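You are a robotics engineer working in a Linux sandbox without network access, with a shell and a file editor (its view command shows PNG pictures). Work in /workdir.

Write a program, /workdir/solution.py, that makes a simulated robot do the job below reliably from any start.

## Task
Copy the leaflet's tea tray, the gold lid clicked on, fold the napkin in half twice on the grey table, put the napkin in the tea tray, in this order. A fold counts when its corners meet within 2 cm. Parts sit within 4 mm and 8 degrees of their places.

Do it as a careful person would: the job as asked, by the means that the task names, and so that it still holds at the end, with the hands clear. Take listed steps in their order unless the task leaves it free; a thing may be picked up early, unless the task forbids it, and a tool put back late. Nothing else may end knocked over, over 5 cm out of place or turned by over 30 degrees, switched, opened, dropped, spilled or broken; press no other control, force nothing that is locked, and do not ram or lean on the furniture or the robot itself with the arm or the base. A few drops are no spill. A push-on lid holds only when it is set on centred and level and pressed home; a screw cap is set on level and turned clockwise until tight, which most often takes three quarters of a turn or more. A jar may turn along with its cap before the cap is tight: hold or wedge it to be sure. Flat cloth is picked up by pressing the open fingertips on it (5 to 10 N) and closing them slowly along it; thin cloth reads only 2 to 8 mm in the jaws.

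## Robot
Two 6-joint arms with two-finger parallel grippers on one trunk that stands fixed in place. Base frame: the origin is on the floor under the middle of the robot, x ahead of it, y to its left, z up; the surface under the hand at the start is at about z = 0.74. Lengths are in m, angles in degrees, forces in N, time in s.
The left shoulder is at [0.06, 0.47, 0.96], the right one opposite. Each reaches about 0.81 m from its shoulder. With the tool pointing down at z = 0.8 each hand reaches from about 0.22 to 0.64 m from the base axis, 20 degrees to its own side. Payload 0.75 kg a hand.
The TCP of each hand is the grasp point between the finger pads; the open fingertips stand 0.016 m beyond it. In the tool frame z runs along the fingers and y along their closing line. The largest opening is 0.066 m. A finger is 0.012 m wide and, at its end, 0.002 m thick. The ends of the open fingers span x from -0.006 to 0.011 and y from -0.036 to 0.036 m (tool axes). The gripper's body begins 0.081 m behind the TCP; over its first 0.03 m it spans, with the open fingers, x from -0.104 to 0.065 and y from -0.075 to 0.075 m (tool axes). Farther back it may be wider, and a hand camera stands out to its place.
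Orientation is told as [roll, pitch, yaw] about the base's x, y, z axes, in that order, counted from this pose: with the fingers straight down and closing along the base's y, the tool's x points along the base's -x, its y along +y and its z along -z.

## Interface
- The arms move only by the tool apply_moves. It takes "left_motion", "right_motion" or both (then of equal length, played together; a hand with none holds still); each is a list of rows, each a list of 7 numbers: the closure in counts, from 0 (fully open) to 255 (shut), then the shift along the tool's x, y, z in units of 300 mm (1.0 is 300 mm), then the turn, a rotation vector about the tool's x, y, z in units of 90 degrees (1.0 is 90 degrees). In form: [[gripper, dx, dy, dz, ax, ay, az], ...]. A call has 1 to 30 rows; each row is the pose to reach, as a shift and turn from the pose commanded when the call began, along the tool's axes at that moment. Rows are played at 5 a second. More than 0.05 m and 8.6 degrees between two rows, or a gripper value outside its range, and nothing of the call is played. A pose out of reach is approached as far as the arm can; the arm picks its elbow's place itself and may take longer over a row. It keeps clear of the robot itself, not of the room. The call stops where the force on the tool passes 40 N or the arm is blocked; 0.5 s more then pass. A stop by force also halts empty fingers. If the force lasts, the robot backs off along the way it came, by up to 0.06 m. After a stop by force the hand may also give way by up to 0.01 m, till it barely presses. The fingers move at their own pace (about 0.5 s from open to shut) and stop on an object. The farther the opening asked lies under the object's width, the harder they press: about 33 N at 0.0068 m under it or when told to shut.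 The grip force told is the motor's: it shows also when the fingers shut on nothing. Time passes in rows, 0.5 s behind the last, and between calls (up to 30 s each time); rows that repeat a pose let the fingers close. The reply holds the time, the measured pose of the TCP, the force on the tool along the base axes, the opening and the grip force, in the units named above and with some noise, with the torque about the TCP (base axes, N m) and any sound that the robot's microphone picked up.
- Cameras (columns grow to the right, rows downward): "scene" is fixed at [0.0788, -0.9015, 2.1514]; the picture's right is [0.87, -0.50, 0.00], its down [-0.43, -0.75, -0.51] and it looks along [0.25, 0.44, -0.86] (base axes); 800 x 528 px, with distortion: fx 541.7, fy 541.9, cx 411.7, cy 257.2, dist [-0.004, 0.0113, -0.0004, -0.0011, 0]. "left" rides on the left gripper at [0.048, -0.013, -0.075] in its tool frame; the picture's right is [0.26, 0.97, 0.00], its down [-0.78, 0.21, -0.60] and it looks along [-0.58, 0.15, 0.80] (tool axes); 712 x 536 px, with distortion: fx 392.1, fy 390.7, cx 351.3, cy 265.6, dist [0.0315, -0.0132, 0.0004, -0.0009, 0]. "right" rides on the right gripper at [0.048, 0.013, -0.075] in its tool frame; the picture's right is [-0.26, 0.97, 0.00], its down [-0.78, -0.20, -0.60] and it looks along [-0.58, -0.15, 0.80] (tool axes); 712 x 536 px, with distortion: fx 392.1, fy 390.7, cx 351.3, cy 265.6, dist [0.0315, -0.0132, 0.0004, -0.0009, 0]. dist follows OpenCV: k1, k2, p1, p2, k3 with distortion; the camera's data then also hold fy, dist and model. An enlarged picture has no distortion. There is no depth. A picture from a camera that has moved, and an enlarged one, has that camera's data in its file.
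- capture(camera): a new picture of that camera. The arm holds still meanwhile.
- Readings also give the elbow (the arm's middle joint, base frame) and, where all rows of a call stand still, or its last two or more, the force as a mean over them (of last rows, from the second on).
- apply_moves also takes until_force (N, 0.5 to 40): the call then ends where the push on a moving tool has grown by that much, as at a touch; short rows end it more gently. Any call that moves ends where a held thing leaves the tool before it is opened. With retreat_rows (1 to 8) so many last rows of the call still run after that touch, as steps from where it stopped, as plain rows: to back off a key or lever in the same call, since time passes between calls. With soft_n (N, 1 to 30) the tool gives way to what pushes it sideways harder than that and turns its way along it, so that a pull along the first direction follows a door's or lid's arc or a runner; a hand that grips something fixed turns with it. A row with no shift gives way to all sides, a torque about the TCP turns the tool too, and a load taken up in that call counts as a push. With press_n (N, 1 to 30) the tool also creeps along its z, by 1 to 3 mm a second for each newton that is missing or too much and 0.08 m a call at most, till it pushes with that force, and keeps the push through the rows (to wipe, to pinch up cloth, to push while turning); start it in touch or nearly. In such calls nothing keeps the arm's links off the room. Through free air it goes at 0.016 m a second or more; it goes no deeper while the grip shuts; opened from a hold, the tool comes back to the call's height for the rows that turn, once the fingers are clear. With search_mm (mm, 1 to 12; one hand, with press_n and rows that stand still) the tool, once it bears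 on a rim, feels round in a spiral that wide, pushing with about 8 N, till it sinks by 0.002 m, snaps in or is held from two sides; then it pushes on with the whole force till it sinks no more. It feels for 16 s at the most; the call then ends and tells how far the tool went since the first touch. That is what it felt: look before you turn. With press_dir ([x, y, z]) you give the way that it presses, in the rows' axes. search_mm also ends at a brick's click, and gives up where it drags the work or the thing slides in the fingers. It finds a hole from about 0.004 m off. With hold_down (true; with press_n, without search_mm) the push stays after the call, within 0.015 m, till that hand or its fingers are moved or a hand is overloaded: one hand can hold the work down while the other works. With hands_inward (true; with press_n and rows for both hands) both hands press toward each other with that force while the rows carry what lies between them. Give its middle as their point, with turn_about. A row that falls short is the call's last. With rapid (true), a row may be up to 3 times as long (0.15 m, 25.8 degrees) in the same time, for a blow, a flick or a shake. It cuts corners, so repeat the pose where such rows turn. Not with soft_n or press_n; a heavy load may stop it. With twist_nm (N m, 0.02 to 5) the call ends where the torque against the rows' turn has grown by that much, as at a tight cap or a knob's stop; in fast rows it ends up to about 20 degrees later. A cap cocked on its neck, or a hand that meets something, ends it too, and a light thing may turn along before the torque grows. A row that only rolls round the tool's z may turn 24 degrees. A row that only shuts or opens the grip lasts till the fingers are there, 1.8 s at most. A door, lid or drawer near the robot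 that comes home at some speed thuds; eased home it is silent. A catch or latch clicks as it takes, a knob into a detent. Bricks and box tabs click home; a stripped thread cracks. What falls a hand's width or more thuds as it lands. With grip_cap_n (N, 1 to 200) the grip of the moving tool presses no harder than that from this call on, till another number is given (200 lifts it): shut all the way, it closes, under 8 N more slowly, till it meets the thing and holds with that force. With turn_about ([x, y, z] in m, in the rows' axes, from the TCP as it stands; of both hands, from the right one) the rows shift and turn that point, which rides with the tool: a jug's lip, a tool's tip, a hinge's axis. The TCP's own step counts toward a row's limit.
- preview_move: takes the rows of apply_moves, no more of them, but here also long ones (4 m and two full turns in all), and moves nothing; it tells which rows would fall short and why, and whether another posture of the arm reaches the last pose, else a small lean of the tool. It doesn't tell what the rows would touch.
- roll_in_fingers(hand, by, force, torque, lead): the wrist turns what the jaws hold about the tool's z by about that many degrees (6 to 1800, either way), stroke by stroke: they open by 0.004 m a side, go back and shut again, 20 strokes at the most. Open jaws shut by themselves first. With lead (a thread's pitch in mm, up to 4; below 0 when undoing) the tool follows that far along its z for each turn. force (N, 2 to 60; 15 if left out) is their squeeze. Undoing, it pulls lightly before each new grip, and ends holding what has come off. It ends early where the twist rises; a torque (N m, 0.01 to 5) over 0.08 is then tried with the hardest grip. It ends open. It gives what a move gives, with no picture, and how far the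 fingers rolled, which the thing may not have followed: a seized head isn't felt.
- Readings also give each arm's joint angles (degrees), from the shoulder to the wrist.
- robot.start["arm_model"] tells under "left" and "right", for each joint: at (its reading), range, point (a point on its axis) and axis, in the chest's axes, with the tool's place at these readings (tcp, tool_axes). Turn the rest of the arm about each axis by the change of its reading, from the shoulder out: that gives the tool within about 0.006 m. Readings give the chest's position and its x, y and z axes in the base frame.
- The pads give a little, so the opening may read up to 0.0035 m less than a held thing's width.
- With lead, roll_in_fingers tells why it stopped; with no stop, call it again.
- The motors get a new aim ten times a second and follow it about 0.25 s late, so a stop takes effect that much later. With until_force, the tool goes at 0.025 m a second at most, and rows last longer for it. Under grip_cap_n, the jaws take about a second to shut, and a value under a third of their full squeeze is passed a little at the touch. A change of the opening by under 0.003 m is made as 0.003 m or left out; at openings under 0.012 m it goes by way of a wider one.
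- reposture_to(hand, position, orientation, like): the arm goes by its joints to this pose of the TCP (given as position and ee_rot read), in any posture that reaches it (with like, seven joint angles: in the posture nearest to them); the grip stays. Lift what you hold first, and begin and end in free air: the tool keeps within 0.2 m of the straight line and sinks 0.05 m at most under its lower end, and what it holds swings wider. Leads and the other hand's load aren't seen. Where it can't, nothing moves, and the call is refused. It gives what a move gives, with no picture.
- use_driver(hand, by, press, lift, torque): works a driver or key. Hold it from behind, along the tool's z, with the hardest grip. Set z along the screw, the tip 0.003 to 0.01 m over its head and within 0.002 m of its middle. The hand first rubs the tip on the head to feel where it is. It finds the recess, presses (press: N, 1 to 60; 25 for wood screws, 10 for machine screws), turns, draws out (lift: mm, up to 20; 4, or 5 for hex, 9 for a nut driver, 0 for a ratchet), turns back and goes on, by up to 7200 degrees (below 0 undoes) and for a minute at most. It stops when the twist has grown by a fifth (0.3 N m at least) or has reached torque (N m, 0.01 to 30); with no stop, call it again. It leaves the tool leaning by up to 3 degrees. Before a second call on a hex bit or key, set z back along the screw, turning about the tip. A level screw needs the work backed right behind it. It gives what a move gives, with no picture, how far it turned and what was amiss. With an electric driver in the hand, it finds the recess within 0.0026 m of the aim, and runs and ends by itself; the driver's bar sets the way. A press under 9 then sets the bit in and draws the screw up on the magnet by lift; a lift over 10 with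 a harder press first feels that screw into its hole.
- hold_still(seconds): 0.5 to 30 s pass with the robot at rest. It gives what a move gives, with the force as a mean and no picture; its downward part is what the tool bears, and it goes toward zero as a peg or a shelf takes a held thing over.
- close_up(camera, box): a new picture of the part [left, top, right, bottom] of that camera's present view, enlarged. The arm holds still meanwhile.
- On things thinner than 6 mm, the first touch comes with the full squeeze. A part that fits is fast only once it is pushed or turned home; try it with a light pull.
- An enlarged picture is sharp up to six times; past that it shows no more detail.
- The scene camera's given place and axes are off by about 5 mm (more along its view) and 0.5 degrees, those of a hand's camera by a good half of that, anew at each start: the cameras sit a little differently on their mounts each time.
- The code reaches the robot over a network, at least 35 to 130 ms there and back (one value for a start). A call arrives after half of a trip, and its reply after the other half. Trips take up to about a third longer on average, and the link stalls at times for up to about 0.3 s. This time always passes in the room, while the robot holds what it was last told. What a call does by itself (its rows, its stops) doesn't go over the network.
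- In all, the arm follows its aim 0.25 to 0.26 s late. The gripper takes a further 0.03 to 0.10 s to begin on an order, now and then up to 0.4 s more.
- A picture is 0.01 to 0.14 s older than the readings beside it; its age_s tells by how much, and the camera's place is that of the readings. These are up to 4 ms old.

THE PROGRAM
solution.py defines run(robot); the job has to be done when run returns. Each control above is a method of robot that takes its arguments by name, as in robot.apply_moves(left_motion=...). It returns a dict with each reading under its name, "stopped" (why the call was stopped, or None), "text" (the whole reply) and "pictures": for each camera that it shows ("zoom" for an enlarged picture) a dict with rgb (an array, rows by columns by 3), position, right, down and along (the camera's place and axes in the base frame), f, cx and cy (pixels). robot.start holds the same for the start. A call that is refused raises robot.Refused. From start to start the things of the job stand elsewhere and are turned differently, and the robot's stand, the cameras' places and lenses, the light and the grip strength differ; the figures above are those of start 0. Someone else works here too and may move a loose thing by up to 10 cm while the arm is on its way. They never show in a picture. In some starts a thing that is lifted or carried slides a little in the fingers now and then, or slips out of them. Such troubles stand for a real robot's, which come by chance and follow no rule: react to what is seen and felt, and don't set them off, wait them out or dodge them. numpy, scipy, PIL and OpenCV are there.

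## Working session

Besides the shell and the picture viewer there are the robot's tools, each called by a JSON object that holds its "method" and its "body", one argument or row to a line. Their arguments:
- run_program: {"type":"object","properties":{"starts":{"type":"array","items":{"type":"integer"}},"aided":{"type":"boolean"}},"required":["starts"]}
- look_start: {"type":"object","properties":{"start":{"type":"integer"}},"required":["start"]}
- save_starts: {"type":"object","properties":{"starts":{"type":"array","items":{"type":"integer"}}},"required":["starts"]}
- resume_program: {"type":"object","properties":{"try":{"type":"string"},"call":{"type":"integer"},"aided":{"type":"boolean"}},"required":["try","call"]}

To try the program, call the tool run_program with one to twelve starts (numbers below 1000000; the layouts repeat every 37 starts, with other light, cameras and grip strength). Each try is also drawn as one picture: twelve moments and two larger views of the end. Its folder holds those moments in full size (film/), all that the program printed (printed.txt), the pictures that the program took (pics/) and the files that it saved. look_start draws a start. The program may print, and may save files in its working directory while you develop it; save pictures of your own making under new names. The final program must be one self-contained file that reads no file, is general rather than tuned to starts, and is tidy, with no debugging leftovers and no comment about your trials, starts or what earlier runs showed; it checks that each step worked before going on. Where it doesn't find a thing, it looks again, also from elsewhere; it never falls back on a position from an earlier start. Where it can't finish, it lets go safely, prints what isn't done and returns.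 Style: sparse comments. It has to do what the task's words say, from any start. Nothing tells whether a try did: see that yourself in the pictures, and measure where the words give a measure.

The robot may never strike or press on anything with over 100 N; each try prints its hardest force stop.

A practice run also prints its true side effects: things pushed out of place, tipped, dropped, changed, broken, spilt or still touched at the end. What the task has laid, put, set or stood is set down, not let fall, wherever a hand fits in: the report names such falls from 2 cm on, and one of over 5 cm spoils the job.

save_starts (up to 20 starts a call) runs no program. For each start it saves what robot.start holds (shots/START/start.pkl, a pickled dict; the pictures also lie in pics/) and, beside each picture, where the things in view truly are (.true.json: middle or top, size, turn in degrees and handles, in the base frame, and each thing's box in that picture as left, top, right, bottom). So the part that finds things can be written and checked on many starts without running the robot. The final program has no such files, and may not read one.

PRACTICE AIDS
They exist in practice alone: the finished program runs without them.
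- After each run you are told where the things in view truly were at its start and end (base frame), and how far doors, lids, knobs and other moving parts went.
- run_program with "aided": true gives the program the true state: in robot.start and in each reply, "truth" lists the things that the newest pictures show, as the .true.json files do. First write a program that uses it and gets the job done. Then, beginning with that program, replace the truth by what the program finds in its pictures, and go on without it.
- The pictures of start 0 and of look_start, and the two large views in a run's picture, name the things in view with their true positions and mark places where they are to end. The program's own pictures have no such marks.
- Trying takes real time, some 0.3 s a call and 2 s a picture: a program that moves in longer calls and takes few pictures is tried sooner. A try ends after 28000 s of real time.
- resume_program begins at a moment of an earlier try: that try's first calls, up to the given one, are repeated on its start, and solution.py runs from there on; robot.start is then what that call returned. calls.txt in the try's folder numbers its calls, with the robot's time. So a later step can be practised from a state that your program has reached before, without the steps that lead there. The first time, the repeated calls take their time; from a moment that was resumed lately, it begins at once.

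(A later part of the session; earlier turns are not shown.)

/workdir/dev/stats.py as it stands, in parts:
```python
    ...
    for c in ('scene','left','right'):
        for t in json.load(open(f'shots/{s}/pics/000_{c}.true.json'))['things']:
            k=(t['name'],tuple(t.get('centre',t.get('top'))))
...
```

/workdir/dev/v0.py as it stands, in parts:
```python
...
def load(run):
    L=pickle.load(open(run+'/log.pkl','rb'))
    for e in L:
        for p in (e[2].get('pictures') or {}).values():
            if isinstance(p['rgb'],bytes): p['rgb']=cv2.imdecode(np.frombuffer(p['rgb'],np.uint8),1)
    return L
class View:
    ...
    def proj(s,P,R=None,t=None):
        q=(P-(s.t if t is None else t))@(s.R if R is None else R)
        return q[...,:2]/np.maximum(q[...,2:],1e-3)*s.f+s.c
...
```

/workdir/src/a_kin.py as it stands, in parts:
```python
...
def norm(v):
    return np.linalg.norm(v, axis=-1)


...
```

```bash
cd /workdir && ls -la . src dev runs && cat src/a_kin.py src/c_arm.py
```

```text
.:
total 44
drwxr-xr-x  8 agent agent  4096 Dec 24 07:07 .
drwxr-xr-x 22 root  root   4096 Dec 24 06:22 ..
drwxr-xr-x  2 agent agent  4096 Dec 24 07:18 dev
drwxr-xr-x  2 agent agent  4096 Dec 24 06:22 pics
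drwxr-xr-x 19 agent agent  4096 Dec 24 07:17 runs
drwxr-xr-x 39 agent agent  4096 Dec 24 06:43 shots
-rw-r--r--  1 agent agent 10327 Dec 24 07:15 solution.py
drwxr-xr-x  2 agent agent  4096 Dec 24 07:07 src
drwxr-xr-x  3 agent agent  4096 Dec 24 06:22 start0

dev:
total 4320
drwxr-xr-x 2 agent agent   4096 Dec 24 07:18 .
drwxr-xr-x 8 agent agent   4096 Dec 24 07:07 ..
-rw-r--r-- 1 agent agent   1719 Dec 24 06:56 base0.py
-rw-r--r-- 1 agent agent   1357 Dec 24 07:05 fg.py
-rw-r--r-- 1 agent agent    561 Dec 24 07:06 fg2.py
-rw-r--r-- 1 agent agent   3111 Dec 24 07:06 fg3.py
-rw-r--r-- 1 agent agent  65136 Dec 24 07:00 fit0.pkl
-rw-r--r-- 1 agent agent   3685 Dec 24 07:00 fit0.py
-rw-r--r-- 1 agent agent    520 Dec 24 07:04 fr.py
-rw-r--r-- 1 agent agent   1094 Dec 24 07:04 fr2.py
-rw-r--r-- 1 agent agent   1364 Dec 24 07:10 fr3.py
-rw-r--r-- 1 agent agent   1110 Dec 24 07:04 kin.py
-rw-r--r-- 1 agent agent 346249 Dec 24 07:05 m.jpg
-rw-r--r-- 1 agent agent 163500 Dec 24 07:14 m1.jpg
-rw-r--r-- 1 agent agent 147894 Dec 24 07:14 m2.jpg
-rw-r--r-- 1 agent agent 302110 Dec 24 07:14 m3.jpg
-rw-r--r-- 1 agent agent    609 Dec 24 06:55 mont.py
-rw-r--r-- 1 agent agent 504094 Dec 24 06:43 ov0.jpg
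-rw-r--r-- 1 agent agent 506965 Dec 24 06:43 ov1.jpg
-rw-r--r-- 1 agent agent 472912 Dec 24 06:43 ov2.jpg
-rw-r--r-- 1 agent agent 525923 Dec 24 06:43 ov3.jpg
-rw-r--r-- 1 agent agent 533192 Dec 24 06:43 ov4.jpg
-rw-r--r-- 1 agent agent 562360 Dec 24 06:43 ov5.jpg
-rw-r--r-- 1 agent agent 140111 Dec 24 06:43 ov6.jpg
-rw-r--r-- 1 agent agent    989 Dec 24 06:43 overview.py
-rw-r--r-- 1 agent agent  35734 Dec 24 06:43 overview.txt
-rw-r--r-- 1 agent agent   1068 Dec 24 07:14 prof.py
-rw-r--r-- 1 agent agent    418 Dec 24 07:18 q.py
-rw-r--r-- 1 agent agent   1165 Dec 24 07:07 rec.py
-rw-r--r-- 1 agent agent   1212 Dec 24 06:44 stats.py
-rw-r--r-- 1 agent agent   2618 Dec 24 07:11 t_cl.py
-rw-r--r-- 1 agent agent   1252 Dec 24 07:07 t_ctl.py
-rw-r--r-- 1 agent agent   1083 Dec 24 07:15 t_data.py
-rw-r--r-- 1 agent agent    693 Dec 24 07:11 util.py
-rw-r--r-- 1 agent agent   1701 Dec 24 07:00 v0.py

runs:
total 76
drwxr-xr-x 19 agent agent 4096 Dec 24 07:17 .
drwxr-xr-x  8 agent agent 4096 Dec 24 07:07 ..
drwxr-xr-x  3 agent agent 4096 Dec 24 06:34 002_start1
drwxr-xr-x  4 agent agent 4096 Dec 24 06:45 004_start1
drwxr-xr-x  4 agent agent 4096 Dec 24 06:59 005_start1
drwxr-xr-x  4 agent agent 4096 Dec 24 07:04 006_start12
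drwxr-xr-x  4 agent agent 4096 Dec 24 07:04 006_start3
drwxr-xr-x  4 agent agent 4096 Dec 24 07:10 007_start16
drwxr-xr-x  4 agent agent 4096 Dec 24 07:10 007_start27
drwxr-xr-x  4 agent agent 4096 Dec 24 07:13 008_start1
drwxr-xr-x  4 agent agent 4096 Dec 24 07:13 008_start27
drwxr-xr-x  4 agent agent 4096 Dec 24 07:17 009_start12
drwxr-xr-x  4 agent agent 4096 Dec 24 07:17 009_start15
drwxr-xr-x  4 agent agent 4096 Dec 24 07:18 009_start16
drwxr-xr-x  4 agent agent 4096 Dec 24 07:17 009_start18
drwxr-xr-x  4 agent agent 4096 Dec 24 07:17 009_start2
drwxr-xr-x  4 agent agent 4096 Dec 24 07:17 009_start26
drwxr-xr-x  4 agent agent 4096 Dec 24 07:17 009_start7
drwxr-xr-x  4 agent agent 4096 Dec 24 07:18 009_start9

src:
total 20
drwxr-xr-x 2 agent agent 4096 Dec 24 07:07 .
drwxr-xr-x 8 agent agent 4096 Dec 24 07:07 ..
-rw-r--r-- 1 agent agent 2576 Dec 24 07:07 a_kin.py
-rw-r--r-- 1 agent agent 4810 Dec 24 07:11 c_arm.py
import cv2
import numpy as np
from scipy.optimize import least_squares
from scipy.spatial.transform import Rotation

UP = np.array([0.0, 0.0, 1.0])
DOWN_AXES = np.diag([-1.0, 1.0, -1.0])
SHOULDER = {"left": np.array([0.06, 0.47, 0.96]), "right": np.array([0.06, -0.47, 0.96])}
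UPPER_ARM, FOREARM, HAND = np.array([0.0595, 0.0, 0.3]), 0.3, 0.2
JOINT_LOW = np.radians([-170, -100, 14, -170, 8, -170])
JOINT_HIGH = np.radians([170, 68, 172, 170, 122, 170])
FULL_OPENING = 0.066


class Trouble(Exception):
    """A step did not work."""


def norm(v):
    return np.linalg.norm(v, axis=-1)


def unit(v):
    return v / (norm(v)[..., None] + 1e-12)


def at(xy, z):
    return np.array([xy[0], xy[1], z])


def turn(vector):
    return cv2.Rodrigues(np.asarray(vector, float))[0]


def turn_vector(matrix):
    return Rotation.from_matrix(matrix).as_rotvec()


def about_y(a):
    return turn([0, a, 0])


def about_z(a):
    return turn([0, 0, a])


def hand_axes(heading, lean=0.0, spin=0.0):
    """Tool axes with the fingers leaning from straight down toward the heading (degrees)."""
    a, b, c = np.radians([heading, lean, spin])
    return about_z(a) @ about_y(-b) @ about_z(c) @ DOWN_AXES


def forward(side, q):
    upper = about_z(q[0]) @ about_y(q[1])
    fore = upper @ about_y(q[2])
    axes = fore @ about_z(q[3]) @ about_y(q[4]) @ about_z(q[5])
    return SHOULDER[side] + upper @ UPPER_ARM + FOREARM * fore[:, 2] + HAND * axes[:, 2], axes


def inverse(side, place, axes):
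    wrist = place - HAND * axes[:, 2] - SHOULDER[side]
    span, upper, crook = norm(wrist), norm(UPPER_ARM), np.arctan2(UPPER_ARM[0], UPPER_ARM[2])
    rise = np.arccos(np.clip((upper ** 2 + span ** 2 - FOREARM ** 2) / (2 * upper * span), -1, 1))
    bend = np.arccos(np.clip((span ** 2 - upper ** 2 - FOREARM ** 2) / (2 * upper * FOREARM), -1, 1))
    q = [np.arctan2(wrist[1], wrist[0]), np.arctan2(norm(wrist[:2]), wrist[2]) - rise - crook, bend + crook]
    m = (about_z(q[0]) @ about_y(q[1] + q[2])).T @ axes
    return np.array(q + [np.arctan2(m[1, 2], m[0, 2]), np.arccos(np.clip(m[2, 2], -1, 1)), np.arctan2(m[2, 1], -m[2, 0])])


def joint_slack(q):
    """How far each joint's aim lies from the joint under gravity, and the half width of its friction band."""
    upper, fore, hand = np.sin([q[1] + 0.196, q[1] + q[2], q[1] + q[2] + q[4]])
    shoulder = 0.92 * upper + 0.6 * fore + 0.14 * hand
    sag = [0, -shoulder, -0.6 * fore - 0.1 * hand, 0, -0.4 * hand, 0]
    band = [0.26, 0.1 + 0.57 * abs(shoulder), 0.52, 0.2, 0.2, 0.35]
    return np.radians(sag), np.radians(band)


class Arm:
    """One arm, moved in true coordinates, with its joints' sag and friction fed forward."""

    STILL = np.radians([0.025, 0.025, 0.035, 0.08, 0.08, 0.25])

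    def __init__(self, robot, readings, side):
        self.robot, self.readings, self.side = robot, readings, side
        self.bias = np.zeros(6)
        self.grip = 0
        self.load = np.zeros(6)
        self.aim = None
        self.guess_aim()

    def read(self, name):
        return self.readings[f"{self.side}_{name}"]

    def joints(self):
        axes = Rotation.from_euler("xyz", self.read("ee_rot"), degrees=True).as_matrix() @ DOWN_AXES
        return inverse(self.side, np.array(self.read("position")), axes)

    def pose(self):
        return forward(self.side, self.joints() + self.bias)

    def guess_aim(self):
        q = self.joints()
        self.aim, self.synced = q + joint_slack(q)[0], False

    def reaches(self, place, axes, margin=0.0):
        q = inverse(self.side, place, axes) - self.bias
        span = norm(place - HAND * axes[:, 2] - SHOULDER[self.side])
        return span < 0.6 - margin and np.all(q > JOINT_LOW) and np.all(q < JOINT_HIGH)

    def note(self, reply):
        self.readings.update(reply)
        return reply

    def resync(self):
        """Makes the commanded pose known again; only in free air."""
        self.guess_aim()
        place, axes = forward(self.side, self.aim)
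        angles = Rotation.from_matrix(axes @ DOWN_AXES).as_euler("xyz", degrees=True)
        like = self.read("joint angles")
        self.note(self.robot.reposture_to(hand=self.side, position=place.tolist(), orientation=angles.tolist(), like=like))
        self.synced = True

    def line(self, stops, step=0.034):
        """Poses along straight lines through the stops, one a row, slowing into the last."""
        place, axes = self.pose()
        poses = []
        for i, (goal, goal_axes) in enumerate(stops):
            swing = turn_vector(goal_axes @ axes.T)
            length = max(norm(goal - place) / step, np.degrees(norm(swing)) / 6)
            count = int(np.ceil(length + 1e-6))
            shares = np.arange(1, count + 1) / count
            if i == len(stops) - 1 and norm(goal - place) / count > 0.004:
                shares = np.r_[shares[:-1], 1 - 0.4 / count, 1 - 0.1 / count, 1]
            poses += [(place + s * (goal - place), turn(s * swing) @ axes) for s in shares]
            place, axes = goal, goal_axes
        return poses

    def aims_for(self, poses):
        q = self.joints()
        sag, band = joint_slack(q)
        lead = self.aim - q - sag
        excess = lead - np.clip(lead, -band, band)
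        lead = np.zeros(6)
        aims, anchor = [], q
        for place, axes in poses:
            goal = inverse(self.side, place, axes) - self.bias
            moving = abs(goal - anchor) > self.STILL
            lead = np.where(moving, np.sign(goal - anchor), lead)
            anchor = np.where(moving, goal, anchor)
            sag, band = joint_slack(goal)
            aims.append(goal + sag + band * lead + excess * (len(poses) < 5))
        return aims

    def rows_for(self, aims, grips):
        place, axes = forward(self.side, self.aim)
        rows = []
        for aim, grip in zip(aims, grips):
            p, r = forward(self.side, aim)
            rows.append([float(grip), *(axes.T @ (p - place) / 0.3), *(turn_vector(axes.T @ r) / (np.pi / 2))])
        return rows

    def move(self, *stops, step=0.034, **options):
        return play({self: self.aims_for(self.line(stops, step))}, **options)

    def settle(self, place, axes, within=0.0005, tries=4):
        for _ in range(tries):
            if norm(self.pose()[0] - place) < within and norm(turn_vector(axes @ self.pose()[1].T)) < 0.012:
                break
            self.move((place, axes), step=0.012)
        return norm(self.pose()[0] - place)

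    def set_opening(self, opening, rows=1, **options):
        self.grip = float(np.clip(255 * (1 - opening / FULL_OPENING), 0, 255))
        return play({self: [self.aim] * rows}, **options)


def play(plans, **options):
    """Plays joint aims, a row each, for one arm or both."""
    count = max(len(aims) for aims in plans.values())
    for begin in range(0, count, 30):
        parts = {arm: [aims[min(i, len(aims) - 1)] for i in range(begin, min(begin + 30, count))] for arm, aims in plans.items()}
        rows = {f"{arm.side}_motion": arm.rows_for(aims, [arm.grip] * len(aims)) for arm, aims in parts.items()}
        first = next(iter(plans))
        reply = first.note(first.robot.apply_moves(**rows, **options))
        for arm, aims in parts.items():
            arm.aim = aims[-1]
            if reply["stopped"]:
                arm.guess_aim()
        if reply["stopped"]:
            break
    return reply
```

```bash
cd /workdir && cat dev/rec.py dev/util.py dev/v0.py dev/fit0.py dev/fg3.py dev/t_cl.py dev/t_data.py dev/mont.py
```

```text
import pickle
class Recorder:
    def __init__(s,robot):
        s.r=robot; s.start=robot.start; s.Refused=robot.Refused; s.last=dict(robot.start); s.log=[]; s.truth=robot.start.get('truth'); s.n=0
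        s.add('start',{},robot.start)
    def add(s,name,kw,r):
        d=dict(r); d['pictures']={c:dict(p,rgb=cv2.imencode('.png',p['rgb'])[1].tobytes()) for c,p in (r.get('pictures') or {}).items()}
        s.log.append((name,kw,d,{k:v for k,v in s.last.items() if k not in('pictures','text','truth','arm_model')}))
    def __getattr__(s,name):
        def f(**kw):
            s.n+=1
            r=getattr(s.r,name)(**kw); s.add(name,kw,r)
            if 'left_position' in r: s.last=r
            if r.get('truth'): s.truth=r['truth']
            if r.get('stopped'): print('   call',s.n,'STOPPED',r['stopped'])
            for k in r:
                if 'sound' in k or 'heard' in k: print('   call',s.n,k,r[k])
            return r
        return f
    def mark(s,tag,data): s.log.append(('mark',tag,{'data':data},{}))
    def save(s): pickle.dump(s.log,open('log.pkl','wb'))
def run(robot):
    rec=Recorder(robot)
    try: main(rec)
    finally: rec.save()

def truth(robot,name): return [t for t in robot.truth if t['name']==name]
def zoom_at(robot,P,half):
    p=robot.start['pictures']['scene']; q=np.array([p['right'],p['down'],p['along']])@(np.array(P)-p['position'])
    c=q[:2]/q[2]*p['f']+[p['cx'],p['cy']]; h=max(half/q[2]*p['f'],44)
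    c=np.clip(c,[1.5*h,h],[800-1.5*h,528-h])
    return robot.close_up(camera='scene',box=[int(c[0]-1.5*h),int(c[1]-h),int(c[0]+1.5*h),int(c[1]+h)])
def say(A,tag): print(tag,A.side,np.round(A.pose()[0],4),'open',A.read('opening'),'F',A.read('wrist_force'),'gf',A.read('finger_force'))
def nap(robot,tag):
    t=truth(robot,'napkin')
    if t: print(tag,t[0]['own_corners'],t[0]['lies_open'],t[0]['top_z'])
import pickle, numpy as np, cv2
from scipy.spatial.transform import Rotation as Rot
from scipy.ndimage import map_coordinates
R0=np.diag([-1.,1,-1])
def rpy(r): return Rot.from_euler('xyz',r,degrees=True).as_matrix()@R0
def rv(w): return Rot.from_rotvec(w).as_matrix()
def load(run):
    L=pickle.load(open(run+'/log.pkl','rb'))
    for e in L:
        for p in (e[2].get('pictures') or {}).values():
            if isinstance(p['rgb'],bytes): p['rgb']=cv2.imdecode(np.frombuffer(p['rgb'],np.uint8),1)
    return L
class View:
    def __init__(s,p):
        rgb=p['rgb']; s.f=p['f']; s.c=np.array([p['cx'],p['cy']])
        if 'dist' in p:
            K=np.array([[p['f'],0,p['cx']],[0,p['fy'],p['cy']],[0,0,1]]); K2=K.copy(); K2[1,1]=p['f']
            m=cv2.initUndistortRectifyMap(K,np.array(p['dist'],float),None,K2,rgb.shape[1::-1],cv2.CV_32FC1)
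            rgb=cv2.remap(rgb,*m,cv2.INTER_CUBIC,borderMode=cv2.BORDER_REPLICATE)
        s.rgb=rgb; s.img=cv2.GaussianBlur(rgb.astype(np.float32),(0,0),0.8)
        s.R=Rot.from_matrix(np.array([p['right'],p['down'],p['along']]).T).as_matrix(); s.t=np.array(p['position'],float)
        s.ok=np.ones(rgb.shape[:2],bool)
    def proj(s,P,R=None,t=None):
        q=(P-(s.t if t is None else t))@(s.R if R is None else R)
        return q[...,:2]/np.maximum(q[...,2:],1e-3)*s.f+s.c
    def sample(s,uv):
        return cv2.remap(s.img,uv[...,0].astype(np.float32),uv[...,1].astype(np.float32),cv2.INTER_LINEAR,borderMode=cv2.BORDER_REPLICATE)
    def valid(s,uv):
        h,w=s.ok.shape; u=np.round(uv).astype(int)
        i=(u[...,0]>3)&(u[...,0]<w-4)&(u[...,1]>3)&(u[...,1]<h-4)
        return i&s.ok[np.clip(u[...,1],0,h-1),np.clip(u[...,0],0,w-1)]
import sys; sys.path.insert(0,'dev')
from v0 import *
from scipy.optimize import least_squares
np.set_printoptions(precision=2,suppress=True,linewidth=200)
L=load('runs/005_start1'); C=np.array([.39,-.335,0])
def model(g):
    P=[];N=[];k=[]
    def line(a,b,n,kind):
        m=int(np.linalg.norm(np.subtract(a,b))/0.006+.5) if False else 40
        for s in np.linspace(.03,.97,m): P.append(np.add(a,s*np.subtract(b,a)));N.append(n);k.append(kind)
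    z=.758
    X,Y=.16,.15
    for a,b,n in [((X,-Y),(X,Y),(1,0)),((-X,-Y),(-X,Y),(-1,0)),((-X,Y),(X,Y),(0,1)),((-X,-Y),(X,-Y),(0,-1))]: line((*a,z),(*b,z),(*n,0),0)
    x0,x1,y=g[0],g[1],g[2]
    for a,b,n in [((x1,-y),(x1,y),(-1,0)),((x0,-y),(x0,y),(1,0)),((x0,y),(x1,y),(0,-1)),((x0,-y),(x1,-y),(0,1))]: line((*a,z),(*b,z),(*n,0),1)
    for i in range(4):
        for a in np.linspace(0,2*np.pi,36,endpoint=False):
            d=np.array([np.cos(a),np.sin(a),0]); P.append(np.array([g[3],g[4+i],z])+g[8+i]*d);N.append(-d);k.append(2)
    return np.array(P)+C,np.array(N,float),np.array(k)
g=np.array([-.151,.063,.14,.112,.108,.036,-.036,-.108,.0235,.0235,.0215,.026])
def match(v,R,t,g,rng):
    P,N,k=model(g)
    T=np.cross(N,[0,0,1.]); uv=v.proj(P,R,t); tt=v.proj(P+1e-4*T,R,t)-uv; n=np.c_[tt[:,1],-tt[:,0]]; n/=np.linalg.norm(n,axis=1)[:,None]+1e-12
    n*=np.sign(((v.proj(P+1e-4*N,R,t)-uv)*n).sum(1))[:,None]
    s=np.arange(-rng-1,rng+1.1,.5); S=uv[:,None]+s[None,:,None]*n[:,None]
    I=v.sample(S); y=I[...,0]*.7+I[...,1]*.6-I[...,2]*.5
    G=(y[:,:-4]-y[:,4:]); G*=v.valid(S)[:,2:-2]; G*=np.exp(-.5*(s[2:-2]/rng)**2)
    j=np.clip(G.argmax(1),1,G.shape[1]-2); i=np.arange(len(j)); a,b,c=G[i,j-1],G[i,j],G[i,j+1]
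    d=s[2:-2][j]+.25*(a-c)/np.minimum(a-2*b+c,-1e-6)*(b>=np.maximum(a,c))
    ok=(b>8)&v.valid(uv)&(((P-t)@R)[:,2]>.03)&~((k==0)&(((t-P)*N).sum(1)>0))
    return uv+d[:,None]*n,n,ok
V=[]
for e in L:
    if e[0]=='capture' and 'right' in e[2]['pictures']:
        v=View(e[2]['pictures']['right']); v.st=e[3]
        dark=cv2.morphologyEx((v.img.max(2)<85).astype(np.uint8),cv2.MORPH_OPEN,np.ones((9,9))); v.ok=cv2.dilate(dark,np.ones((9,9)))==0
        v.x=np.zeros(6); V.append(v)
def pose(v,x): return rv(x[:3])@v.R, v.t+x[3:]
prev=np.zeros(6)
def solve(v,rngs):
    for rng in rngs:
        q,n,ok=match(v,*pose(v,v.x),g,rng); P=model(g)[0]
        v.x=least_squares(lambda x:np.r_[((v.proj(P,*pose(v,x))-q)*n).sum(1)[ok],x[3:]/.02],v.x,loss='cauchy',f_scale=max(.5,rng/6),x_scale=.01).x
for v in V: solve(v,(40,30,20,12,8,5,3))
for it in range(4):
    M=[match(v,*pose(v,v.x),g,4 if it<2 else 2.5) for v in V]
    def res(z):
        P=model(z[:12])[0]
        return np.concatenate([((v.proj(P,*pose(v,z[12+6*i:18+6*i]))-q)*n).sum(1)[ok] for i,(v,(q,n,ok)) in enumerate(zip(V,M))])
    r=least_squares(res,np.r_[g,np.concatenate([v.x for v in V])],loss='cauchy',f_scale=.5,x_scale=.01,max_nfev=8); g=r.x[:12]
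    for i,v in enumerate(V): v.x=r.x[12+6*i:18+6*i]
    print(g*1000,np.median(abs(r.fun)))
ims=[]
for v,(q,n,ok) in zip(V,M):
    R,t=pose(v,v.x); Rt=rpy(v.st['right_ee_rot']); p=np.array(v.st['right_position'])
    ptrue=t+rv(v.x[:3])@(p-v.t)
    print(np.array(v.st['right_joint angles']),'rot base',np.degrees(v.x[:3]),'tool',np.degrees(Rt.T@v.x[:3]),'tcp err',(ptrue-p)*1000,ok.sum())
    im=v.rgb[:,:,::-1].copy()
    for u,o in zip(v.proj(model(g)[0],R,t),ok):
        if abs(u).max()<2000: cv2.circle(im,tuple(int(a) for a in u),2,(0,0,255) if o else (255,0,0),-1)
    ims.append(cv2.resize(im,(356,268),interpolation=cv2.INTER_AREA))
cv2.imwrite('dev/m.jpg',np.vstack([np.hstack(ims[i:i+4]) for i in range(0,16,4)]))
pickle.dump([(v.st,v.x,v.R,v.t) for v in V],open('dev/fit0.pkl','wb'))
import sys; sys.path.insert(0,'dev')
from v0 import *
from scipy.optimize import least_squares
from scipy.sparse import lil_matrix
np.set_printoptions(precision=2,suppress=True,linewidth=220)
MR={h:Rot.from_matrix(np.array([[.256*s,.967,0],[-.7755,.205*s,-.597],[-.577,.153*s,.802]]).T).as_matrix() for h,s in (('left',1),('right',-1))}
MP={'left':np.array([.048,-.013,-.075]),'right':np.array([.048,.013,-.075])}
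G=[]
for s in range(37):
    d=pickle.load(open(f'shots/{s}/start.pkl','rb'))
    for h in MR: G.append([h,[(View(d['pictures'][h]),0.066)],np.zeros(6),s])
for s in (3,12):
    for e in load(f'runs/006_start{s}')[:16]:
        if e[0]=='capture':
            for h,p in e[2]['pictures'].items():
                if e[3][h+'_opening']>.01: G[2*s+(h=='right')][1].append((View(p),e[3][h+'_opening']))
# xa,xb,y0,z0,thick,E1(x,y at z=-.02),E2(x,y at z=-.03)
g=np.array([.0075,-.0045,0,.016,.0015,.012,.02,-.013,.002])
def model(g,o):
    xa,xb,y0,z0,th=g[:5]; P=[];T=[];S=[]
    for sg in (1,-1):
        m=np.array([1,sg,1]); off=np.array([0,o/2,0])
        for a,b,n,lo,hi in (([xb,y0,z0],[xa,y0,z0],8,.15,.85),([xa,y0+th,z0],[g[5],g[6],-.02],20,.04,.75),([g[7],g[8],-.03],[xb,y0,z0],24,0,.96)):
            a=(np.array(a)+off)*m; b=(np.array(b)+off)*m
            P.append(a+np.linspace(lo,hi,n)[:,None]*(b-a)); T.append(np.tile((b-a)*sg,(n,1)))
    return np.vstack(P),np.vstack(T)
def pose(h,x): return rv(x[:3])@MR[h],MP[h]+x[3:]
def match(v,R,t,o,rng):
    P,T=model(g,o); uv=v.proj(P,R,t); tt=v.proj(P+1e-3*T,R,t)-uv; n=np.c_[tt[:,1],-tt[:,0]]; n/=np.linalg.norm(n,axis=1)[:,None]
    s=np.arange(-rng-1,rng+1.1,.5); S=uv[:,None]+s[None,:,None]*n[:,None]
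    y=v.sample(S).mean(2); Gd=-(y[:,:-4]-y[:,4:])*v.valid(S)[:,2:-2]
    j=np.clip(Gd.argmax(1),1,Gd.shape[1]-2); i=np.arange(len(j)); a,b,c=Gd[i,j-1],Gd[i,j],Gd[i,j+1]
    d=s[2:-2][j]+.25*(a-c)/np.minimum(a-2*b+c,-1e-6)*(b>=np.maximum(a,c))
    return uv+d[:,None]*n,n,(b>15)&v.valid(uv)
pr=np.array([1/.006]*3+[1/.002]*3)
def resid(gr,M,g,x): return np.concatenate([((v.proj(model(g,o)[0],*pose(gr[0],x))-q)*n).sum(1)*ok for (v,o),(q,n,ok) in zip(gr[1],M)]+[x*pr*.5])
for rng in (40,30,20,12,6,4,3,3):
    MM=[[match(v,*pose(gr[0],gr[2]),o,rng) for v,o in gr[1]] for gr in G]
    for it in range(4):
        H=np.zeros((9,9)); b=np.zeros(9); keep=[]; al=[]
        for gr,M in zip(G,MM):
            r=resid(gr,M,g,gr[2]); w=1/(1+(r/max(.5,rng/5))**2); w[-6:]=1
            Jg=np.array([(resid(gr,M,g+1e-6*e,gr[2])-r)/1e-6 for e in np.eye(9)]).T; Jx=np.array([(resid(gr,M,g,gr[2]+1e-6*e)-r)/1e-6 for e in np.eye(6)]).T
            A=np.linalg.inv(Jx.T*w@Jx); B=Jx.T*w@Jg; c=Jx.T*w@r
            H+=Jg.T*w@Jg-B.T@A@B; b+=Jg.T*w@r-B.T@A@c; keep.append((A,B,c)); al.append(abs(r[r!=0]))
        dg=-np.linalg.solve(H+np.eye(9)*1e3,b); g=g+dg
        for gr,(A,B,c) in zip(G,keep): gr[2]=gr[2]-A@(c+B@dg)
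    print(rng,g*1000,np.median(np.concatenate(al)))
for h in MR:
    X=np.array([gr[2] for gr in G if gr[0]==h])*np.r_[[57.3]*3,[1000]*3]; print(h,'mean',X.mean(0),'sd',X.std(0),'max',abs(X).max(0))
print(G[7][2]*1000,G[25][2]*1000)
def together(moves,step=.034,**o):
    P={A:A.line(stops,step) for A,stops in moves.items()}; n=max(map(len,P.values()))
    return play({A:A.aims_for([p[min(len(p)-1,int(round((i+1)*len(p)/n))-1 if i or len(p)==n else 0)] for i in range(n)]) for A,p in P.items()},**o)
def pinch(arms,opening):
    g0=255*(1-opening/.066)
    gs=[g0]*5+list(np.linspace(g0,255,10))+[255]*2
    r=arms[0].note(arms[0].robot.apply_moves(**{A.side+'_motion':[[float(g),0,0,0,0,0,0] for g in gs] for A in arms},press_n=7))
    print(r['text'] if r['stopped'] else [ (k,v) for k,v in r.items() if not k.startswith(('left_','right_','chest','text','truth'))])
    for A in arms: A.grip=255; A.guess_aim(); say(A,'pinched')
def main(robot):
    for t in robot.truth:
        if t['name'] not in('napkin','tea tray','tea tray leaflet','grey table') and robot.start['pictures']['scene']['position'][2]<1.3: zoom_at(robot,t['centre'],.04)
    rd=dict(robot.start); R=Arm(robot,rd,'right'); L=Arm(robot,rd,'left'); R.resync(); L.resync()
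    c=np.array(truth(robot,'napkin')[0]['corners'])[:,:2]; m=c.mean(0)
    near=c[c[:,0]<m[0]]; far=c[c[:,0]>m[0]]; nr,nl=near[np.argsort(near[:,1])]; fr,fl=far[np.argsort(far[:,1])]
    u=unit(fr+fl-nr-nl); v=np.array([-u[1],u[0]]); hd=np.degrees(np.arctan2(u[1],u[0]))
    op=.04; a,b=.02,.03
    G={R:nr+a*u+b*v,L:nl+a*u-b*v}; T={R:fr-a*u+b*v,L:fl-a*u-b*v}; ax=hand_axes(hd)
    for A in G: A.grip=255*(1-op/.066)
    together({A:[(at(G[A],.9),ax),(at(G[A],.77),ax)] for A in G})
    robot.capture(camera='right')
    for A in G: pinch([A],op)
    robot.capture(camera='right'); zoom_at(robot,at(m,.76),.25); nap(robot,'pinched')
    together({A:[(at(G[A]+.01*u,.80),ax)] for A in G},step=.015)
    robot.capture(camera='right'); zoom_at(robot,at(m,.76),.25); nap(robot,'lifted')
    def axes(A,s):
        d=T[A]-SHOULDER[A.side][:2]; h=np.degrees(np.arctan2(d[1],d[0]))
        return hand_axes(h,40*s,hd-h)
    def pt(A,s): return at(G[A]+(T[A]-G[A])*s,.765+.11*np.sin(np.pi*s)**.7)
    together({A:[(pt(A,s),axes(A,s)) for s in (.15,.3,.5)] for A in G},step=.02)
    robot.capture(camera='right'); zoom_at(robot,at(m,.76),.25); nap(robot,'half')
    together({A:[(pt(A,s),axes(A,s)) for s in (.7,.85,1)] for A in G},step=.02)
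    robot.capture(camera='right'); zoom_at(robot,at(m,.76),.25); nap(robot,'laid')
    for A in G: say(A,'laid'); A.set_opening(.03,3)
    together({A:[(at(T[A]-.02*u,.83),axes(A,1)),(at(SHOULDER[A.side][:2]*[0,.7]+[.35,0],.98),hand_axes(-np.sign(SHOULDER[A.side][1])*45))] for A in G})
    robot.capture(camera='right'); zoom_at(robot,at(m,.76),.25); nap(robot,'released')
def main(robot):
    rd=dict(robot.start); R=Arm(robot,rd,'right'); L=Arm(robot,rd,'left'); R.resync(); L.resync()
    for p,hd in (([.36,-.385,1.02],0),([.46,-.33,.96],20),([.33,-.12,1.03],40)):
        R.move((at(R.pose()[0],max(1.0,R.pose()[0][2])),R.pose()[1]),(np.array(p),hand_axes(hd,-18))); robot.capture(camera='right')
    R.move((np.array([.3,-.4,1.0]),hand_axes(0)))
    for p,hd in (([.30,.33,1.05],-25),([.5,.42,1.03],0),([.48,.22,1.03],-25)):
        L.move((np.array(p),hand_axes(hd,-18))); robot.capture(camera='left')
    T=[t for t in robot.truth if t['name'] not in('napkin','tea tray','tea tray leaflet','grey table')]
    for t in sorted(T,key=lambda t:t['centre'][0]):
        p=at(t['centre'],max(t['foot_top_z'][1]+.05,.85)); d=p-SHOULDER['left']; hd=np.degrees(np.arctan2(d[1],d[0]))
        for lean in range(0,50,5):
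            ax=hand_axes(hd,lean); q=p-ax[:,0]*0-np.r_[ax[:2,2],0]*.04
            if L.reaches(q,ax,.01): break
        L.move((at(L.pose()[0],.93),L.pose()[1]),(at(q,.93),ax),(q,ax)); robot.mark('hover',t); robot.capture(camera='left')
import sys,cv2,numpy as np
out=sys.argv[1]; cols=int(sys.argv[2]); w=int(sys.argv[3]); fs=sys.argv[4:]
ims=[]
for f in fs:
    im=cv2.imread(f); h=int(w*0.75)
    s=min(w/im.shape[1],h/im.shape[0]); im=cv2.resize(im,None,fx=s,fy=s,interpolation=cv2.INTER_AREA if s<1 else cv2.INTER_CUBIC)
    c=np.zeros((h,w,3),np.uint8); c[:min(h,im.shape[0]),:min(w,im.shape[1])]=im[:h,:w]
    cv2.putText(c,f.split('/')[-1][:-4],(4,16),0,0.5,(0,0,255),1)
    ims.append(c)
while len(ims)%cols: ims.append(np.zeros_like(ims[0]))
cv2.imwrite(out,np.vstack([np.hstack(ims[i:i+cols]) for i in range(0,len(ims),cols)]),[1,90])
```

```bash
cd /workdir && ls runs/009_start2 runs/009_start2/pics && python dev/mont.py dev/n001.jpg 3 600 runs/009_start2/pics/*left.png runs/009_start2/pics/*right.png && python -c "
import json
for t in json.load(open('shots/2/pics/000_scene.true.json')) if isinstance(json.load(open('shots/2/pics/000_scene.true.json')),list) else json.load(open('shots/2/pics/000_scene.true.json')).items(): print(t)
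"
```

```text
runs/009_start2:
calls.txt
film
film.png
log.pkl
pics
printed.txt
solution.py

runs/009_start2/pics:
000_left.json
000_left.png
000_right.json
000_right.png
000_scene.json
000_scene.png
005_right.json
005_right.png
007_right.json
007_right.png
010_right.json
010_right.png
014_left.json
014_left.png
016_left.json
016_left.png
018_left.json
018_left.png
021_left.json
021_left.png
023_left.json
023_left.png
026_left.json
026_left.png
028_left.json
028_left.png
031_left.json
031_left.png
033_left.json
033_left.png
('time_s', 0.0)
('things', [{'name': 'small tea cup', 'centre': [0.376, 0.501, 0.767], 'size': [0.054, 0.053, 0.054], 'yaw': -77.0, 'tilt': 0, 'foot_top_z': [0.74, 0.794], 'box': [356, 348, 379, 379]}, {'name': 'small tea cup', 'centre': [0.468, 0.392, 0.767], 'size': [0.054, 0.053, 0.054], 'yaw': -79.0, 'tilt': 0, 'foot_top_z': [0.74, 0.794], 'box': [365, 312, 388, 341]}, {'name': 'honey pot', 'centre': [0.574, 0.545, 0.777], 'size': [0.052, 0.051, 0.075], 'yaw': 7.0, 'tilt': 0, 'foot_top_z': [0.74, 0.815], 'box': [291, 315, 312, 349]}, {'name': 'honey pot lid', 'centre': [0.324, 0.42, 0.754], 'size': [0.045, 0.045, 0.029], 'yaw': -87.0, 'tilt': 0, 'foot_top_z': [0.74, 0.769], 'box': [398, 357, 418, 371]}, {'name': 'tea caddy', 'centre': [0.556, 0.453, 0.773], 'size': [0.05, 0.05, 0.067], 'yaw': -166.0, 'tilt': 0, 'foot_top_z': [0.74, 0.807], 'box': [325, 305, 346, 336]}, {'name': 'tea strainer', 'centre': [0.587, 0.344, 0.754], 'size': [0.057, 0.057, 0.029], 'yaw': -97.0, 'tilt': 0, 'foot_top_z': [0.74, 0.769], 'box': [349, 294, 371, 312]}, {'name': 'caddy lid', 'centre': [0.474, 0.514, 0.748], 'size': [0.052, 0.052, 0.016], 'yaw': 51.0, 'tilt': 0, 'foot_top_z': [0.74, 0.756], 'box': [327, 346, 348, 364]}, {'name': 'napkin', 'centre': [0.531, 0.079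, 0.74], 'corners': [[0.358, -0.087, 0.741], [0.699, -0.091, 0.741], [0.696, 0.253, 0.741], [0.354, 0.256, 0.741]], 'top_z': 0.742, 'own_corners': [[0.354, 0.256, 0.741], [0.358, -0.087, 0.741], [0.699, -0.091, 0.741], [0.696, 0.253, 0.741]], 'lies_open': 1.0, 'box': [361, 236, 530, 333]}, {'name': 'grey table', 'top': [0.635, 0.06, 0.74], 'size': [1.18, 0.68], 'yaw': -90.0}, {'name': 'tea tray', 'top': [0.447, -0.285, 0.746], 'size': [0.28, 0.214], 'yaw': -90.0}])
```

View /workdir/dev/n001.jpg

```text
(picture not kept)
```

```bash
cd /workdir && cat > dev/leaf.py <<'EOF'
import sys,json; sys.path.insert(0,'dev')
from v0 import *
ims=[]
for s in range(37):
    d=pickle.load(open(f'shots/{s}/start.pkl','rb'))
    T=None
    for c in ('scene','right','left'):
        for t in json.load(open(f'shots/{s}/pics/000_{c}.true.json'))['things']:
            if 'leaflet' in t['name']: T=t
    if T is None: print(s,'none'); continue
    if s<2: print(T)
    c=np.array(T.get('centre') or T.get('middle') or T.get('top'))
    best=None
    for cam in ('scene','right'):
        v=View(d['pictures'][cam])
        up=np.array([np.sin(.45),0,np.cos(.45)]); r=np.array([0,-1.,0])
        a,b=np.meshgrid(np.linspace(-.24,.24,300),np.linspace(.17,-.17,212))
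        P=c+a[...,None]*r+b[...,None]*up
        uv=v.proj(P); im=cv2.remap(v.rgb,uv[...,0].astype(np.float32),uv[...,1].astype(np.float32),cv2.INTER_CUBIC)
        n=np.cross(r,up); front=((v.t-c)@n)/np.linalg.norm(v.t-c)
        sc=(im.min(2)>150).mean()*(front>0.15)
        if best is None or sc>best[0]: best=(sc,im)
    im=best[1][:,:,::-1].copy(); cv2.putText(im,str(s),(3,14),0,.5,(0,0,255),2); ims.append(im)
while len(ims)%6: ims.append(ims[0]*0)
cv2.imwrite('dev/n002.jpg',np.vstack([np.hstack(ims[i:i+6]) for i in range(0,len(ims),6)]))
EOF
python dev/leaf.py
```

```text
0 none
1 none
2 none
3 none
4 none
5 none
6 none
7 none
8 none
9 none
10 none
11 none
12 none
13 none
14 none
15 none
16 none
17 none
18 none
19 none
20 none
21 none
22 none
23 none
24 none
25 none
26 none
27 none
28 none
29 none
30 none
31 none
32 none
33 none
34 none
35 none
36 noneTraceback (most recent call last):
  File "/workdir/dev/leaf.py", line 25, in <module>
    cv2.imwrite('dev/n002.jpg',np.vstack([np.hstack(ims[i:i+6]) for i in range(0,len(ims),6)]))
                               ~~~~~~~~~^^^^^^^^^^^^^^^^^^^^^^^^^^^^^^^^^^^^^^^^^^^^^^^^^^^^^^
    return _nx.concatenate(arrs, 0, dtype=dtype, casting=casting)
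           ~~~~~~~~~~~~~~~^^^^^^^^^^^^^^^^^^^^^^^^^^^^^^^^^^^^^^^
ValueError: need at least one array to concatenate
```

View /workdir/dev/n002.jpg

```text
The path /workdir/dev/n002.jpg does not exist. Please provide a valid path.
```

```bash
cd /workdir && cat > dev/leaf.py <<'EOF'
import sys,json; sys.path.insert(0,'dev')
from v0 import *
ims=[]
for s in range(37):
    d=pickle.load(open(f'shots/{s}/start.pkl','rb'))
    T=None
    for c in ('scene','right','left'):
        for t in json.load(open(f'shots/{s}/pics/000_{c}.true.json'))['things']:
            if t['name']=='grey table': T=t
    c=np.array([T['top'][0]+.17,T['top'][1]-.32,.873])
    best=None
    for cam in ('scene','right'):
        v=View(d['pictures'][cam])
        up=np.array([np.sin(.45),0,np.cos(.45)]); r=np.array([0,-1.,0])
        a,b=np.meshgrid(np.linspace(-.3,.3,320),np.linspace(.19,-.19,203))
        P=c+a[...,None]*r+b[...,None]*up
        uv=v.proj(P); im=cv2.remap(v.rgb,uv[...,0].astype(np.float32),uv[...,1].astype(np.float32),cv2.INTER_CUBIC)
        n=np.cross(r,up); front=((v.t-c)@n)/np.linalg.norm(v.t-c)
        sc=(im.min(2)>130).mean()*(front>0.15)*(2 if cam=='right' else 1)
        if best is None or sc>best[0]: best=(sc,im)
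    im=best[1][:,:,::-1].copy(); cv2.putText(im,str(s),(3,14),0,.5,(0,0,255),2); ims.append(im)
while len(ims)%6: ims.append(ims[0]*0)
cv2.imwrite('dev/n002.jpg',np.vstack([np.hstack(ims[i:i+6]) for i in range(0,len(ims),6)]))
EOF
python dev/leaf.py
```

```text
(no output)
```

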